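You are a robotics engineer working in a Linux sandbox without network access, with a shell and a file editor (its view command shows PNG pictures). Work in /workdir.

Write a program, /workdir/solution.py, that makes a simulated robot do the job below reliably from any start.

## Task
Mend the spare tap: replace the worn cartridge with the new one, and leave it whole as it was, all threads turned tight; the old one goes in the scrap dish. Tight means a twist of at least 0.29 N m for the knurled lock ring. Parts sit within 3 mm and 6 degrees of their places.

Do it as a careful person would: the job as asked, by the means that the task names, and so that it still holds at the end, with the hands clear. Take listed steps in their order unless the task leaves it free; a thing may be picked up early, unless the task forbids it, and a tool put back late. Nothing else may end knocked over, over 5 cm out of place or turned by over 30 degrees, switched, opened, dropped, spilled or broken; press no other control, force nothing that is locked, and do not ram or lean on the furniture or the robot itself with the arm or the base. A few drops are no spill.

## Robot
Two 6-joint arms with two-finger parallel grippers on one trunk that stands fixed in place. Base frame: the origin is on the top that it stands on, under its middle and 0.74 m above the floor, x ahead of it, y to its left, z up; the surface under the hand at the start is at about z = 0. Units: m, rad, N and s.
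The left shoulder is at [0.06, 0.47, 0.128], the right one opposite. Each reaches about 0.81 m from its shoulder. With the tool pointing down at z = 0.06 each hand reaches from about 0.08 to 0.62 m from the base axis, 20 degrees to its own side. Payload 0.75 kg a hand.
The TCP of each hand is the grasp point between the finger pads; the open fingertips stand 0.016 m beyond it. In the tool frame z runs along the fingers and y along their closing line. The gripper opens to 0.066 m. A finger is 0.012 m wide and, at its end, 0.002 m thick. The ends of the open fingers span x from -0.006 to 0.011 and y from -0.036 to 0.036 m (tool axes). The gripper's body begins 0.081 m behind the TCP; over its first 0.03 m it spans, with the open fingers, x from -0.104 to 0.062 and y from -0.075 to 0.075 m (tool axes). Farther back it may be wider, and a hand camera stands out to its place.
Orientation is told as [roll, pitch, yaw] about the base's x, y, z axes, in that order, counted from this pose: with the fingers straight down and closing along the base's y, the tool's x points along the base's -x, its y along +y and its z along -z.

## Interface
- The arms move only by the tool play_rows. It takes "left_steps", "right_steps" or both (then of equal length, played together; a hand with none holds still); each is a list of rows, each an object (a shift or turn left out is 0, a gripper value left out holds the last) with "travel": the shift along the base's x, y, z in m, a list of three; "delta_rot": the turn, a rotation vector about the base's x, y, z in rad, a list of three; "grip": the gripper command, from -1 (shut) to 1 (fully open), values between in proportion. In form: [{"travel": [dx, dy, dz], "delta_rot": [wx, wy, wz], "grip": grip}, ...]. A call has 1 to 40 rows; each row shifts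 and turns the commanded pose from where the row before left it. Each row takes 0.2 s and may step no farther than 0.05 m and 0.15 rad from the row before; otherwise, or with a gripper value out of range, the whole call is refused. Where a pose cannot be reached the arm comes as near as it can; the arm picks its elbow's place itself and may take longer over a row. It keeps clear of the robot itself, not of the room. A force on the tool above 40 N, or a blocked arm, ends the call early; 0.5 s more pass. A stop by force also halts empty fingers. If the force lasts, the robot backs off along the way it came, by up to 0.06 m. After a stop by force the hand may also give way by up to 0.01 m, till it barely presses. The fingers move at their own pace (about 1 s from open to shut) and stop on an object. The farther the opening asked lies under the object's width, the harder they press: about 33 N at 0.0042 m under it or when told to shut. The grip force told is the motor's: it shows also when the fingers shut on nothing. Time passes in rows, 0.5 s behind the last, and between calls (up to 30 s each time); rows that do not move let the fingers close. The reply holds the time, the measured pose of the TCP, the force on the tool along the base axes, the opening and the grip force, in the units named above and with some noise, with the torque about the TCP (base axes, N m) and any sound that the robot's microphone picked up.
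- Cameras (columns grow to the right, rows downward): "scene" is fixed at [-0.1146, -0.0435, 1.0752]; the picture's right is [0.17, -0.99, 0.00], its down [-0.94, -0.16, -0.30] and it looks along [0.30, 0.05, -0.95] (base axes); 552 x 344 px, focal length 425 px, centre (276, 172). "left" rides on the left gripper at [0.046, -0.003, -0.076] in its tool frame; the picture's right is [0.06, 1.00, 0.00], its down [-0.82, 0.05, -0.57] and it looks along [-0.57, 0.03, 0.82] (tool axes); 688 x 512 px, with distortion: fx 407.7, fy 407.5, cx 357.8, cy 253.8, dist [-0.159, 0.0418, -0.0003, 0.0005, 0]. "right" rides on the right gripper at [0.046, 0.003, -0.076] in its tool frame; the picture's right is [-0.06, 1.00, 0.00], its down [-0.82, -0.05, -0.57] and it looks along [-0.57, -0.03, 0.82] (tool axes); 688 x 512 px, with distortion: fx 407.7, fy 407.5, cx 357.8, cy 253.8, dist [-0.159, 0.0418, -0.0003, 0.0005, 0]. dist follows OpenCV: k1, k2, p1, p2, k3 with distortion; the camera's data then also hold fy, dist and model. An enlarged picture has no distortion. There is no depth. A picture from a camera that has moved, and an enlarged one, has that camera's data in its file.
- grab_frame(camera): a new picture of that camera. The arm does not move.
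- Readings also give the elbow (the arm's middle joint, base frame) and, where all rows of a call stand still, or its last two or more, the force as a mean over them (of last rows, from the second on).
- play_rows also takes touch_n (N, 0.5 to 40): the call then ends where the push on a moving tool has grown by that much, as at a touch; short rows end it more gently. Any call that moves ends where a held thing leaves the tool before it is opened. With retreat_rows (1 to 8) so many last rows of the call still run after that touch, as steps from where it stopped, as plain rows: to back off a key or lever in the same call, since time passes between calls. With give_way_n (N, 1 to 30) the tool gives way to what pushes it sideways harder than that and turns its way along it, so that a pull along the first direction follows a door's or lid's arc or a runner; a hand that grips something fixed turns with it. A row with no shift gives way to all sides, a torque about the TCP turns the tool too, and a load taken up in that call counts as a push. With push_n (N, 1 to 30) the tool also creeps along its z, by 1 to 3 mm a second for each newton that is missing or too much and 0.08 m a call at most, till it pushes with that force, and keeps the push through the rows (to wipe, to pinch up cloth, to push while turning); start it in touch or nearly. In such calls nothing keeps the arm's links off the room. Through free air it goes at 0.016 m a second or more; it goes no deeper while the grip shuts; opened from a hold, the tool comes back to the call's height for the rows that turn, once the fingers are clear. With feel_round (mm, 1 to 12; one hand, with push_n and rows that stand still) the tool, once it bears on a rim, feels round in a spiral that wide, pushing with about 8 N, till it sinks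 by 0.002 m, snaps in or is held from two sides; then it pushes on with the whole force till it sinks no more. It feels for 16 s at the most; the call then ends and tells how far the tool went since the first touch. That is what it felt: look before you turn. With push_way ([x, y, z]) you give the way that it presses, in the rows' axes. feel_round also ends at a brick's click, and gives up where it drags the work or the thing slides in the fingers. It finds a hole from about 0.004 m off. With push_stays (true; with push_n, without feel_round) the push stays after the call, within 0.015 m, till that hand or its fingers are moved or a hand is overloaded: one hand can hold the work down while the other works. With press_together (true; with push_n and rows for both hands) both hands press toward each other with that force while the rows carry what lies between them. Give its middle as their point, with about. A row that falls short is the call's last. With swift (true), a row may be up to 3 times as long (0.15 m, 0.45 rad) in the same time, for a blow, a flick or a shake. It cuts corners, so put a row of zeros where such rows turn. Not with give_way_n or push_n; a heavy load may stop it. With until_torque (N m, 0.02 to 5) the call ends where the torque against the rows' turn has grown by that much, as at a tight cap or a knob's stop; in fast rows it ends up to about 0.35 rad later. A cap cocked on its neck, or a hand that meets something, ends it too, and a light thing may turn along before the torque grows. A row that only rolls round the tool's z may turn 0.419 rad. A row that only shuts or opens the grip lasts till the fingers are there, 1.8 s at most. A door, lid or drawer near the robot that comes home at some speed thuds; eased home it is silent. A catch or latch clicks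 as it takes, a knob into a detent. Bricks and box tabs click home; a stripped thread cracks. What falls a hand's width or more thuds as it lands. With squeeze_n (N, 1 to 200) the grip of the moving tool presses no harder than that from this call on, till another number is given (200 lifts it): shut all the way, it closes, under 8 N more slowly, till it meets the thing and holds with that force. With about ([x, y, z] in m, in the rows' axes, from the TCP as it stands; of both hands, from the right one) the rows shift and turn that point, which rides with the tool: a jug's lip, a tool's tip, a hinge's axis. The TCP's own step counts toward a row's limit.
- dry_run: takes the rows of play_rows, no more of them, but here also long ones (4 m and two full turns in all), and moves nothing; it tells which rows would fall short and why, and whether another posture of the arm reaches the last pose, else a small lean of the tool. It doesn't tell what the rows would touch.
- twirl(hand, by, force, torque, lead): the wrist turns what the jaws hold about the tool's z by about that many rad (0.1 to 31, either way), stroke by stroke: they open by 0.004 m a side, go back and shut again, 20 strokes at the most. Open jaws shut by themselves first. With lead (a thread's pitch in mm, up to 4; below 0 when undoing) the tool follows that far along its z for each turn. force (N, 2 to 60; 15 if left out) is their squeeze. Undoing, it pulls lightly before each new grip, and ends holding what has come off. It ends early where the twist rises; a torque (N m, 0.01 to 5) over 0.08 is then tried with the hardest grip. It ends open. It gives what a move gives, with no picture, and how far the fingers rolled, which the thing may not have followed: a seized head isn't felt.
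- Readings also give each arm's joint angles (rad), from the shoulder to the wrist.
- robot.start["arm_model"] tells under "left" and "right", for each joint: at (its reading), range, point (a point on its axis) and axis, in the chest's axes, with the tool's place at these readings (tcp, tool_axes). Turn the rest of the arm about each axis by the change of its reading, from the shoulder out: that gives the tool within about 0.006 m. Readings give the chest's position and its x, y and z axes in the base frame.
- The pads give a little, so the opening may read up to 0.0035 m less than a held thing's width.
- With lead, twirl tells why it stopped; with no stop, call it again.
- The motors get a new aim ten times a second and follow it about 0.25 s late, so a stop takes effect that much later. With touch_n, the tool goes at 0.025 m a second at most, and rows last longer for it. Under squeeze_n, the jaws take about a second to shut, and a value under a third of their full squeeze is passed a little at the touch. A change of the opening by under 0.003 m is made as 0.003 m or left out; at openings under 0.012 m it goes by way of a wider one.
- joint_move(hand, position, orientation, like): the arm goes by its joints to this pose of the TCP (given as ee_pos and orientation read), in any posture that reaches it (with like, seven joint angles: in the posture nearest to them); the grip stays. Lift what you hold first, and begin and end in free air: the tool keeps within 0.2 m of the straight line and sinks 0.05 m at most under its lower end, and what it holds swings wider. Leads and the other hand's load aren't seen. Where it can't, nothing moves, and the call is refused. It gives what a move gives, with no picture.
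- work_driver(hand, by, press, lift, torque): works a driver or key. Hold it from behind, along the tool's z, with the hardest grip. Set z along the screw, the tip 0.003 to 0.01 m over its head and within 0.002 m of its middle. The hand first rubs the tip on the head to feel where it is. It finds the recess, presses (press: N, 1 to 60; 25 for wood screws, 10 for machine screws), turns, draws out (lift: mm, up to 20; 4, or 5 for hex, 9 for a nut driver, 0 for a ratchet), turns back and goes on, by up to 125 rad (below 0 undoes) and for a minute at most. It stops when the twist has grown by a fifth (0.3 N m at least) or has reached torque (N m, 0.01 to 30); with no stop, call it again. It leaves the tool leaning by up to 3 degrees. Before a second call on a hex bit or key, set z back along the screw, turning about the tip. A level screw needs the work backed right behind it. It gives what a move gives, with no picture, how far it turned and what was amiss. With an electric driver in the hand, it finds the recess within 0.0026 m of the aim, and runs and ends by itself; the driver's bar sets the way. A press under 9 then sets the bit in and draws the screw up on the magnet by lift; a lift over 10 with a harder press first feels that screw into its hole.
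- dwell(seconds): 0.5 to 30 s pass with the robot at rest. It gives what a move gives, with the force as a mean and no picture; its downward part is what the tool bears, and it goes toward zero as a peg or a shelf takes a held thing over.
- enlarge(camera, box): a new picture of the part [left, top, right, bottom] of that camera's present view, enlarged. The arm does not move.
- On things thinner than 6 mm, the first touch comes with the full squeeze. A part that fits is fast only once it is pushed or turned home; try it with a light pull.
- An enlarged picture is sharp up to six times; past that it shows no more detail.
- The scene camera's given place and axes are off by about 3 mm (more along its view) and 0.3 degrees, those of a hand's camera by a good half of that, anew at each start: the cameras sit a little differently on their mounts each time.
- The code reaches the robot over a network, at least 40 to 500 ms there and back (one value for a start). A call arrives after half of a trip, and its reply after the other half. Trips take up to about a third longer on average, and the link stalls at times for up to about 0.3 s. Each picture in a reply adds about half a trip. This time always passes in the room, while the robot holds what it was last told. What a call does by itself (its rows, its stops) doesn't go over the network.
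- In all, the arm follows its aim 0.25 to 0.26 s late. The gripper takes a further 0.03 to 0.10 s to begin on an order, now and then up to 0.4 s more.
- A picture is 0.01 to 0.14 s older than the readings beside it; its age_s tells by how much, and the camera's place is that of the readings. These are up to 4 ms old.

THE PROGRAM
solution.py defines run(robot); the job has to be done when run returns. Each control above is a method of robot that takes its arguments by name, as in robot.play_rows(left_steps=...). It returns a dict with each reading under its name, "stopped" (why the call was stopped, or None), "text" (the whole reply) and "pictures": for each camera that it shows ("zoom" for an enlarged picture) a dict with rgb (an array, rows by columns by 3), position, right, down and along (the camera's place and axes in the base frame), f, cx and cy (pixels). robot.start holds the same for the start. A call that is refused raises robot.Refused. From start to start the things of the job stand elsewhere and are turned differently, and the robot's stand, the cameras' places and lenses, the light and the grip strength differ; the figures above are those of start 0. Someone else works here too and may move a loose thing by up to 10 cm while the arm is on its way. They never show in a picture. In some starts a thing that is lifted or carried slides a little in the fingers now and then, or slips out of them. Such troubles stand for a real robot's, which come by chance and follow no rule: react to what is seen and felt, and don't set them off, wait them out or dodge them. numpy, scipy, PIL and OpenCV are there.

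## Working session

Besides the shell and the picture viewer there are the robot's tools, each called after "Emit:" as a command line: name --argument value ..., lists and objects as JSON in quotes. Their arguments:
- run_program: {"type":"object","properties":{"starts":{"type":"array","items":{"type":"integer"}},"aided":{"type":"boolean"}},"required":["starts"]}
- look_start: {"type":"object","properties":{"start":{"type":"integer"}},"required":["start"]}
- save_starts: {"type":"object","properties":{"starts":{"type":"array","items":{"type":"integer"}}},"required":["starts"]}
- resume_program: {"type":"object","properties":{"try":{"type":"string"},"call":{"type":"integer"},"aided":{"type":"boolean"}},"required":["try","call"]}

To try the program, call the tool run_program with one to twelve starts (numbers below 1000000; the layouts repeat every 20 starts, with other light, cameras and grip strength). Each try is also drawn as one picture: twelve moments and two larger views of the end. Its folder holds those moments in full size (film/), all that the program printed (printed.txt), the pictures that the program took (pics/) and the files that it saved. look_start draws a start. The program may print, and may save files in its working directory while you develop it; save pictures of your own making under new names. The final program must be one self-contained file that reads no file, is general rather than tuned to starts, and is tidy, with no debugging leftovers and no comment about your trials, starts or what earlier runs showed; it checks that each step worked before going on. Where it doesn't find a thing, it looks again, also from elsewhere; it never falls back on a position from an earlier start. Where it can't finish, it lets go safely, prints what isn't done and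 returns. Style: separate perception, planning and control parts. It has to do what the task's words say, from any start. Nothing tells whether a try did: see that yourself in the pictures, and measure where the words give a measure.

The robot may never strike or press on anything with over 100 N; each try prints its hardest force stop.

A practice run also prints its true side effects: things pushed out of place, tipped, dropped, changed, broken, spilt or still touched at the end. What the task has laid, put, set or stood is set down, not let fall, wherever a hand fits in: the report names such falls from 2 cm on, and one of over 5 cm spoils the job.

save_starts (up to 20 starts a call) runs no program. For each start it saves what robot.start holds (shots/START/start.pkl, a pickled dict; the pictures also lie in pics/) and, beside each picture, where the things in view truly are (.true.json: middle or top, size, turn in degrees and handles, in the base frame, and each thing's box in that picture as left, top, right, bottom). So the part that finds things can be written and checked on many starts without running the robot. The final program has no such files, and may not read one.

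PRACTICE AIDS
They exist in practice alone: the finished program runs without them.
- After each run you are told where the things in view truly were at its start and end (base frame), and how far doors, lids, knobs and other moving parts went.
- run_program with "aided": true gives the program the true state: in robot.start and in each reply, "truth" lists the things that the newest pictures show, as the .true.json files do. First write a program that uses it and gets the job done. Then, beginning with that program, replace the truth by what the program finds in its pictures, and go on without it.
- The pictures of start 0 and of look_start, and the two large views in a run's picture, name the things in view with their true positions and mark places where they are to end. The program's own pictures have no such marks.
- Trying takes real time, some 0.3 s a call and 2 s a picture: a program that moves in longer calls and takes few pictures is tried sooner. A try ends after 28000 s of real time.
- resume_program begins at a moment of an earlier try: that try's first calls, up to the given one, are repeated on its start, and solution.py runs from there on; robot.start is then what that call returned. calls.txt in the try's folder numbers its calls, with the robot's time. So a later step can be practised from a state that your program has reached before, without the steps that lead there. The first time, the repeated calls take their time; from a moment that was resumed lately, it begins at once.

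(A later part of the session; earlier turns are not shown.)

```bash
cd /workdir && cat src/*.py > solution.py && python3 dev/lint.py solution.py; wc -l src/*.py; diff -r src src_v3 | head -200
```

```text
unused def run
blank mm
blank remembered
blank Solid
blank Calibration
blank across
blank Link
blank Worker
blank Job
dups [] undefined []
2121 lines
   140 src/00_head.py
    79 src/10_model.py
   195 src/20_camera.py
   203 src/21_bench.py
   288 src/22_shape.py
    54 src/23_parts.py
    87 src/30_calib.py
   356 src/35_plan.py
   147 src/40_arm.py
   106 src/41_hand.py
   451 src/50_job.py
    14 src/90_run.py
  2120 total
diff -r src/22_shape.py src_v3/22_shape.py
218c218
<     if shape.lugs is not None and best.share and best.pose.tilt < 45 * DEG:
---
>     if shape.lugs is not None and best.share:
diff -r src/23_parts.py src_v3/23_parts.py
45c45
<                    paint=("yellow", np.vstack([ring_of(30, 4), *square(43, 15, 20)])), period=np.pi / 2)
---
>                    paint=("yellow", ring_of(30, 4)), period=np.pi / 2)
diff -r src/35_plan.py src_v3/35_plan.py
32,33c32
< # A fallen cartridge is taken by its neck, or by its barrel, where the pads may also meet the lugs.
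< CARTRIDGE = dict(facing=np.pi / 2, facet=np.pi / 2, pinches=(*across(*mm(48, 19)), *across(*mm(16, 35.5))))
---
> CARTRIDGE = dict(facing=np.pi / 2, facet=np.pi / 2, pinches=(*across(*mm(16, 33)), *across(*mm(46, 19))))
124d122
<     doubt: float = 2.5 * DEG    # how far the part may sit askew to that, as long as the grip is only planned
143,144c141,142
<                  + ((LEAN_ANGLES / (10 * DEG)) ** 2).sum(1))
<         return np.where((misses + self.doubt < shape.leeways[rests]) & (falls < 8 * MM), costs, 9 * STAGE), falls
---
>                  + 0.5 * np.linalg.norm(LEAN_ANGLES, axis=1) / DEG)
>         return np.where((risks < 1) & (falls < 8 * MM), costs, 9 * STAGE), falls
164,165c162,163
<     for (index, (pads, width)), pitch in itertools.product(enumerate((*usual, *part.pinches)), range(-180, 180, 10)):
<         if index < len(usual) and abs(pitch) <= 30:
---
>     for index, (pads, width) in enumerate((*usual, *part.pinches)):
>         if index < len(usual):
169,172c167,171
<         hold = (pads @ swing(pitch * DEG) @ upright(-PINCH * UP)).inverse()
<         grips.append(Grip(part, hold, width, opening, oddness))
<         if opening > width + 18 * MM:
<             grips.append(Grip(part, hold, width, width + 13 * MM, oddness + 10))
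---
>         for pitch in range(0, 360, 10):
>             tool = pads @ swing(pitch * DEG) @ upright(-PINCH * UP)
>             grips.append(Grip(part, tool.inverse(), width, opening, oddness))
>             if opening > width + 18 * MM:
>                 grips.append(Grip(part, tool.inverse(), width, width + 13 * MM, oddness + 10))
diff -r src/50_job.py src_v3/50_job.py
149,150c149,150
<         way = [planner.above(start, hand.grip)] if hand.grip else planner.way_out(start)
<         hand.move(next(filter(hand.can_be_at, reversed(way)), way[-1]), speed=10 * MM, **options)
---
>         goal = planner.above(start, hand.grip) if hand.grip else planner.way_out(start)[-1]
>         hand.move(goal, speed=10 * MM, **options)
196c196
<         hand.grip = replace(grip, hold=hold.shifted((grip.hold.p - hold.p) * [0, 1, 0]), doubt=0.0)
---
>         hand.grip = replace(grip, hold=hold.shifted((grip.hold.p - hold.p) * [0, 1, 0]))
```

```bash
cd /workdir && cat src/50_job.py src/90_run.py
```

```text
# =============================================================================
# Control: handling the parts
# =============================================================================

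class Worker:
    """Finds, takes, carries and fits parts, and keeps track of where they are."""

    def __init__(self, link, left, right):
        self.link, self.left, self.right = link, left, right
        self.places = {part: upright(part.seat * UP) for part in (*RESTS, WORN)}
        self.stand, self.picture = ORIGIN, None
        self.seats = {}      # each part's place in the stand's frame, as it was seen before it came off
        self.fast = set()    # the parts that were snapped home or turned tight
        self.mishaps = []    # the tool's poses at which something went wrong

    def other(self, hand):
        return self.right if hand is self.left else self.left

    def planner(self):
        fixtures = [(TAP_SHAPE, self.stand), (WALL_SHAPE, self.stand), *((PEG_SHAPE, upright(peg)) for peg in PEGS)]
        held = [hand.grip.part for hand in (self.left, self.right) if hand.grip]
        lost = [part for part in (*RESTS, WORN, NEW) if part not in self.places and part not in held]
        return Planner(fixtures, self.places, lost, self.mishaps)

    # ---- looking

    def things(self, but=None):
        """The shapes and poses of what may hide something."""
        held = [(hand.grip.part, hand.pose @ hand.grip.hold) for hand in (self.left, self.right) if hand.grip]
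        known = [(part.shape, pose) for part, pose in [*self.places.items(), *held] if part is not but]
        return [(TAP_SHAPE, self.stand)] + known

    def note(self, part, pose):
        self.places[part] = upright(pose.p, pose.yaw * bool(part.shape.period)) if stands(pose) else pose

    def look(self, hand):
        """A hand's picture; what sits on the tap follows the stand to where that is seen."""
        self.picture = hand.look(self.things())
        shift, self.stand = hand.calibration.stand @ self.stand.inverse(), hand.calibration.stand
        for part, place in self.places.items():
            if on_tap(place):
                self.note(part, shift @ place)
        return self.picture

    def watch(self, hand, but=None):
        """A hand's picture, in which it also looks whether the loose things around have been moved."""
        picture = self.look(hand)
        for part, place in self.places.items():
            near = level_distance(place.p, hand.pose.p) < 2 * Planner.NUDGE
            if near and hand.fitted and not on_tap(hand.pose) and not on_tap(place) and part is not but:
                others = self.things(but=part)
                if find_near(picture, part.shape, place, others).share < 0.5:
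                    moved = find_standing(picture, part.shape, place.p, Planner.NUDGE, others)
                    if moved.merit(0.8) > 0.65:
                        self.note(part, moved.pose)
        return picture

    def spot(self, part, picture):
        """Looks for a part where it should be, and else for it standing anywhere; tells whether it was found."""
        others, sighting = self.things(but=part), Sighting()
        if part in self.places:
            sighting = find_near(picture, part.shape, self.places.pop(part), others)
        if sighting.share < 0.6:
            elsewhere = find_standing(picture, part.shape, picture.pose.apply(150 * MM * UP), 200 * MM, others)
            if elsewhere.merit(0.7) >= max(0.6, sighting.share + 0.08):
                sighting = elsewhere
            elif sighting.share < 0.42:
                return False
        self.note(part, sighting.pose)
        return True

    def search(self, hand, part):
        """Looks for a lost part from one place after another, till the pictures agree on where and how it lies."""
        pictures, poses, sighting = [], [], Sighting()
        nearest_first = sorted(lookouts(hand), key=lambda pose: np.linalg.norm(pose.p - hand.pose.p))
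        for looker, pose in [*((hand, pose) for pose in nearest_first),
                             *((self.other(hand), pose) for pose in lookouts(self.other(hand)))]:
            if looker.can_be_at(pose) and sighting.merit(1.7) < 0.62:
                self.travel(looker, pose, opening=None if looker.grip else FULL_OPENING)
                picture = self.look(looker)
                if looker.fitted:
                    pictures.append(picture)
                    sighting = find_fallen(pictures, part.shape, poses, self.stand.apply(part.seat * UP), self.things())
        if sighting.merit(1.7) < 0.5:
            raise Failure(f"the {part} is not to be found")
        self.note(part, sighting.pose)

    def hand_for(self, part):
        """The hand that holds a part or can take it."""
        usual = self.right if part in (WORN, NEW) else self.left
        hands = usual, self.other(usual)
        if not any(hand.grip for hand in hands):
            if part not in self.places:
                self.search(usual, part)
            hands = (hand for hand in hands if self.planner().best_grip(hand, part, self.places[part]))
            return next(hands, usual)
        return next(hand for hand in hands if hand.grip)

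    def approach(self, hand, part):
        """Brings the open hand over a part and looks at it; gives the grip to take it with, if there is one."""
        def hover_for(grip):
            place = self.places[part]
            return self.planner().way_out(grip.tool_for(place) if grip else tool_pose(place.p, hand.facing))[-1]

        def distance(pose):
            return hand.pose.distance_to(pose, 30 * MM, 0.2)

        for _ in range(6):
            grip = self.planner().best_grip(hand, part, self.places[part])
            hover, opening = hover_for(grip), (grip or part).opening
            if max(distance(hover), abs(hand.arm.opening - opening)) > 5 * MM:
                self.travel(hand, hover, opening=opening)
            if not self.spot(part, self.watch(hand, but=part)):
                raise Setback(f"the {part} is not where it should be")
            planner = self.planner()
            allowed = not grip or planner.allows(hand, grip, self.places[part], planner.relief(but=part))
            if allowed and distance(hover_for(grip)) < 6 * MM:
                return grip
        raise Setback(f"the {part} does not stay where it is seen")

    def update_hold(self, hand, picture):
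        part, hold = hand.grip.part, hand.grip.hold
        sighting = find_held(picture, part.shape, hand.pose, hold, self.things(but=part))
        if sighting.share >= 0.5:
            slide = hold.twist_to(hand.pose.inverse() @ sighting.pose)
            within_noise = np.linalg.norm(slide[:3]) < 2.5 * MM and np.linalg.norm(slide[3:5]) < 3 * DEG
            hand.grip = replace(hand.grip, hold=hold.moved(slide * (0.5 if within_noise else 1.0)))

    # ---- moving

    @staticmethod
    def check_width(hand, part):
        if abs(hand.arm.opening - (hand.grip or part).width) > 4 * MM:
            hand.grip = None
            raise Setback(f"the {part} is not in the fingers")

    def travel(self, hand, goal, **options):
        """Goes through the free air to goal, when the other hand has made way."""
        other = self.other(hand)
        if abs(other.pose.p[1]) < 260 * MM:
            other.move(*self.planner().route(other, lookouts(other)[0]))
        hand.move(*self.planner().route(hand, goal), **options)
        if hand.grip:
            self.check_width(hand, hand.grip.part)

    def rise(self, hand, start=None, **options):
        """Goes into the free air from where it is or should be: up with a part, else back along the fingers."""
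        planner, start = self.planner(), start or hand.pose
        way = [planner.above(start, hand.grip)] if hand.grip else planner.way_out(start)
        hand.move(next(filter(hand.can_be_at, reversed(way)), way[-1]), speed=10 * MM, **options)
        hand.arm.regain_aim()

    def back_off(self, hand):
        with contextlib.suppress(Setback):
            if hand.grip:
                self.check_width(hand, hand.grip.part)
        with contextlib.suppress(Setback):
            self.rise(hand, opening=None if hand.grip else min(hand.arm.opening + 18 * MM, FULL_OPENING), free=False)

    @staticmethod
    def come_down(hand, grasp, opening):
        """Puts the open fingers round a part."""
        def left():
            return (grasp.p - hand.pose.p) @ grasp.R[:, 2]

        hand.settle(grasp.shifted(-left() * grasp.R[:, 2]), within=2 * MM)
        hand.move(grasp, speed=8 * MM, opening=opening)
        if left() > 3 * MM:
            hand.move(grasp, speed=4 * MM, free=False)
        if left() > 3 * MM:
            raise Setback("the fingers do not get round the part")
        hand.settle(grasp)

    def pull(self, hand, forces):
        """Pulls straight up, harder and harder; tells whether the hand came up."""
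        start = hand.pose
        for force in forces:
            hand.move(start.shifted(4 * MM * UP), speed=4 * MM, free=False, push=force * UP)
            if hand.pose.p[2] > start.p[2] + 2.5 * MM:
                return True
        return False

    def pick(self, hand, grip):
        part, place = grip.part, self.places[grip.part]
        grasp = grip.tool_for(place)
        self.fast.discard(part)
        if on_tap(place):
            self.seats.setdefault(part, hand.calibration.stand.inverse() @ place)
        if on_tap(place) and part is LOCK and place.p[2] < LOCK.seat + THREAD_LENGTH + 3 * MM:
            self.unscrew(hand)
            grasp = tool_pose(np.r_[place.p[:2], hand.pose.p[2]], hand.pose.yaw)
        else:
            self.come_down(hand, grasp, grip.opening)
            hand.arm.shut(part.squeeze)
        hold = hand.pose.inverse() @ self.places[part]
        hand.grip = replace(grip, hold=hold.shifted((grip.hold.p - hold.p) * [0, 1, 0]), doubt=0.0)
        self.check_width(hand, part)
        del self.places[part]
        if on_tap(place) and not self.pull(hand, (0, 6, 11, 16, 21)):
            self.places[part], hand.grip = place, None
            raise Setback(f"the {part} does not come off")
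        self.rise(hand, grasp, free=False)
        self.check_width(hand, part)

    def put(self, hand, wanted):
        """Sets the carried part down in the pose that wanted gives, or else where it can be taken better."""
        part = hand.grip.part
        for attempt in range(6):
            planner = self.planner()
            target = planner.placing(hand, wanted())
            release = hand.grip.tool_for(target)
            hover = planner.above(release, hand.grip)
            if attempt and hand.pose.distance_to(hover, 50 * MM, 0.3) < 5 * MM:
                break
            self.travel(hand, hover)
            self.update_hold(hand, self.watch(hand))
        else:
            raise Setback(f"the {part} does not lie still in the fingers")
        in_tap, guided = on_tap(target), on_tap(target) or on_peg(target)
        entry = release.shifted((part.entry - target.p[2] if in_tap else 12 * MM) * UP)
        hand.settle(hover, within=2 * MM)
        hand.move(entry, speed=8 * MM)
        self.check_width(hand, part)
        hand.settle(entry, within=0.7 * MM if in_tap else 1.2 * MM)
        self.link.sounds = ""
        left = hand.lower(release.shifted(-MM * UP), mm(1.5, 3) if guided else ())
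        self.check_width(hand, part)
        if left > (7 if guided else 15) * MM:
            raise Setback(f"the {part} does not go down")
        if in_tap and part is not LOCK:
            hand.move(release.shifted(-MM * UP), free=False, push=-5 * UP)
        self.listen(part)
        self.note(part, target if stands(target) else settled(part.shape, target))
        opening, hand.grip = hand.grip.opening, None
        self.rise(hand, opening=opening)
        if not stands(self.places[part]):
            del self.places[part]

    def transfer(self, hand, part, wanted, arrived):
        """Tells whether a part is seen to have arrived; if not, it is taken toward its wanted pose."""
        if not hand.grip:
            grip = self.approach(hand, part)
            if arrived(self.places[part]):
                return True
            if not grip:
                raise Failure(f"the {part} lies where the fingers cannot get at it")
            self.pick(hand, grip)
        self.put(hand, wanted)
        return False

    # ---- fastening

    def unscrew(self, hand):
        """Undoes the lock ring stroke by stroke, and ends holding it."""
        start = tool_pose(self.places[LOCK].p + LOCK.hold * UP, STROKE_FROM)
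        gap = max(self.places[LOCK].p[2] - LOCK.seat - 1.5 * MM, 0)
        hand.move(start.raised_to(hand.pose.p[2]))
        self.come_down(hand, start, LOCK.opening)
        for _ in range(10):
            hand.arm.shut(LOCK.squeeze)
            self.check_width(hand, LOCK)
            turned = self.run_up(hand)
            self.check_width(hand, LOCK)
            gap += STROKE / (2 * np.pi) * THREAD_PITCH
            if (gap > THREAD_LENGTH or not turned) and self.pull(hand, (0, 5, 10)):
                self.places[LOCK] = upright(hand.pose.p - LOCK.hold * UP)
                return
            if not turned:
                raise Setback("the lock ring does not turn")
            hand.arm.roll(-STROKE, opening=LOCK.opening)
            hand.settle(start.raised_to(LOCK.seat + LOCK.hold + min(gap, THREAD_LENGTH)))
        raise Failure("the lock ring does not come off its thread")

    @staticmethod
    def run_up(hand):
        """One stroke up the thread, which begins slowly; tells whether the ring yielded."""
        hand.arm.roll(STROKE / 5, SLOW_ROLL)
        if hand.arm.stopped or hand.arm.twist < -SEATED:
            return False
        hand.arm.roll(STROKE * 4 / 5, until_torque=TIGHT)
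        return not hand.arm.stopped

    def screw(self, hand):
        """Turns the lock ring down its thread till it seats, and tightens it."""
        seated = tool_pose(self.places[LOCK].p, STROKE_FROM + STROKE).raised_to(LOCK.seat + LOCK.hold)
        gap = np.clip(self.places[LOCK].p[2] - LOCK.seat, 0, THREAD_LENGTH)
        hand.move(seated.raised_to(hand.pose.p[2]))
        self.come_down(hand, seated.shifted(gap * UP), LOCK.opening)
        for _ in range(8):
            hand.arm.shut(LOCK.squeeze)
            self.check_width(hand, LOCK)
            if self.run_down(hand):
                self.tighten(hand)
                break
            gap = max(gap - STROKE / (2 * np.pi) * THREAD_PITCH, 0)
            hand.arm.roll(STROKE, opening=LOCK.opening)
            hand.settle(seated.shifted(gap * UP))
        self.places[LOCK] = upright(seated.p + (gap - LOCK.hold) * UP)
        self.rise(hand, opening=LOCK.opening)

    @staticmethod
    def run_down(hand):
        """One stroke down the thread, in pieces; tells whether it met the seat."""
        for piece, share in enumerate((0.04, 0.24, 0.24, 0.24, 0.24)):
            hand.arm.roll(-STROKE * share, SLOW_ROLL, **{"until_torque": SEATED} if piece else {})
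            if hand.arm.stopped or hand.arm.twist > SEATED:
                return True
        return False

    def tighten(self, hand):
        """Turns on by small steps; the fingers may slide over the knurl before they bite."""
        twists = []
        for _ in range(24):
            hand.arm.roll(-1.5 * DEG)
            twists.append(hand.arm.twist)
            if twists[-1] >= TIGHT + 0.08 or (len(twists) >= 4 and max(twists[-3:]) < FREE):
                break
        if max(twists[-12:]) >= TIGHT and twists[-1] >= FREE:
            print(f"The lock ring is tight: the wrist read {max(twists[-12:]):.2f} N m.")
            self.fast.add(LOCK)

    def snap(self, hand, part):
        """Presses on a part's top with the fingertips till it is heard to snap home."""
        place = self.places[part]
        top = part.seat + SNAPS[part][1] + FINGER_REACH
        touch = tool_pose(np.r_[place.p[:2], top], hand.pose.yaw)
        hand.move(touch.shifted(6 * MM * UP), speed=8 * MM, opening=SNAPS[part][0])
        hand.settle(touch.shifted(6 * MM * UP))
        for force in (16, 21, 26):
            hand.move(touch, speed=4 * MM, free=False, push=-force * UP)
            if self.listen(part):
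                break
        hand.move(touch.shifted(6 * MM * UP), speed=4 * MM, free=False)
        self.rise(hand)

    def listen(self, part):
        """Notes and tells whether a part has snapped home since the sounds were cleared."""
        if "snap" in self.link.sounds:
            self.fast.add(part)
        return part in self.fast


# =============================================================================
# The job
# =============================================================================

class Job(Worker):
    """The steps of the repair. Each tells whether it is seen to be done, and else works toward that."""

    def get_ready(self, hand, *parts):
        """Calibrates a hand from the end of the board inward, and finds parts on the way."""
        for pose in lookouts(hand)[:2]:
            self.travel(hand, pose)
            picture = self.look(hand)
            for part in parts:
                if part not in self.places:
                    self.spot(part, picture)
        for part in parts:
            if part not in self.places:
                self.search(hand, part)
        return hand.fitted

    def take_off(self, part):
        hand = self.hand_for(part)
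        rest = upright(RESTS[part] if hand is self.left else SPARE_SPOTS[0] * [1, -1, 1])
        return self.transfer(hand, part, lambda: rest, lambda place: stands(place) and abs(place.p[1]) > 135 * MM)

    def scrap(self, part):
        def in_dish():
            if DISH in self.places and level_distance(hand.pose.p, self.places[DISH].p) < 35 * MM:
                self.spot(DISH, self.picture)
            if DISH not in self.places:
                self.search(hand, DISH)
            self.places[DISH] = self.places[DISH].raised_to(ground_under(self.places[DISH].p))
            return upright(self.places[DISH].p + DISH_FLOOR * UP)

        def arrived(place):
            return level_distance(place.apply(part.shape.middle), in_dish().p) < 28 * MM

        hand = self.hand_for(part)
        return self.transfer(hand, part, in_dish, arrived)

    def fit(self, part):
        def seat(above):
            seen = self.seats[WORN if part is NEW else part]
            keyed = seen.yaw - wrap(seen.yaw, np.pi / 2)    # the lugs and the square stem allow only quarter turns
            return hand.calibration.stand @ upright(np.r_[seen.p[:2], part.seat + above], keyed)

        hand = self.hand_for(part)
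        loose = THREAD_LENGTH if part is LOCK and part not in self.fast else 0.0
        if not self.transfer(hand, part, lambda: seat(loose), lambda place: is_at(part, place, seat(0), loose)):
            return False
        if part in self.fast or part not in (LOCK, *SNAPS):
            return True
        if part is LOCK:
            self.screw(hand)
        else:
            self.snap(hand, part)
        return False

    def withdraw(self):
        """Sets down what a hand may still hold, and takes both hands away."""
        for hand in sorted((self.left, self.right), key=lambda hand: not hand.grip):
            if hand.grip:
                self.put(hand, lambda: upright(SPARE_SPOTS[0] * [1, hand.sign, 1]))
            self.travel(hand, lookouts(hand)[0], opening=FULL_OPENING)
        return True

    def steps(self):
        """What is to be done, each with its method and that method's arguments."""
        return [("find the new cartridge and the dish", self.get_ready, self.right, NEW, DISH),
                ("find the tap", self.get_ready, self.left),
                *((f"take off the {part}", self.take_off, part) for part in RESTS),
                ("put the worn cartridge in the scrap dish", self.scrap, WORN),
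                ("fit the new cartridge", self.fit, NEW),
                *((f"put back the {part}", self.fit, part) for part in reversed(RESTS)),
                ("take the hands away", self.withdraw)]

    def do(self, step, *arguments):
        self.mishaps = []
        for _ in range(12):
            try:
                if step(*arguments):
                    return
            except Setback as setback:
                print(f"Trying again: {setback}.")
                hand = self.left if self.link.side == "left" else self.right
                self.mishaps.append(hand.pose)
                self.back_off(hand)
        raise Failure("it went wrong again and again")


def find_hands(link):
    """Finds the bench with the scene camera, if need be with the arms out of its way."""
    arms = Arm(link, "left"), Arm(link, "right")
    bench = find_bench(Picture(link.state["pictures"]["scene"]))
    for x, y in ((0.3, 0.4), (0.2, 0.3)):
        if bench is None:
            for arm, sign in zip(arms, (1, -1)):
                arm.jump(tool_pose((x, sign * y, 0.3), -sign * np.pi / 2))
        for camera in ("scene", "right", "left"):
            bench = bench or find_bench(link.picture(camera))
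    if bench is None:
        raise Failure("the tap's board is not to be seen")
    hands = [Hand(arm, bench) for arm in arms]
    for hand in hands:
        ready = bench @ lookouts(hand)[0].raised_to(0.24)
        hand.arm.jump(tool_pose(ready.p, ready.yaw))
    return hands


def run(robot):
    link, job, left_to_do = Link(robot), None, ["find the tap's board", "all of the repair"]
    try:
        job = Job(link, *find_hands(link))
        left_to_do = [name for name, *_ in job.steps()]
        for _, *step in job.steps():
            job.do(*step)
            left_to_do.pop(0)
        print("The tap is mended and the worn cartridge is in the scrap dish.")
    except (Failure, Setback) as reason:
        print(f"Stopped, because {reason}. Not done: {'; '.join(left_to_do)}.")
        if job:
            with contextlib.suppress(Failure):
                job.do(job.withdraw)
```

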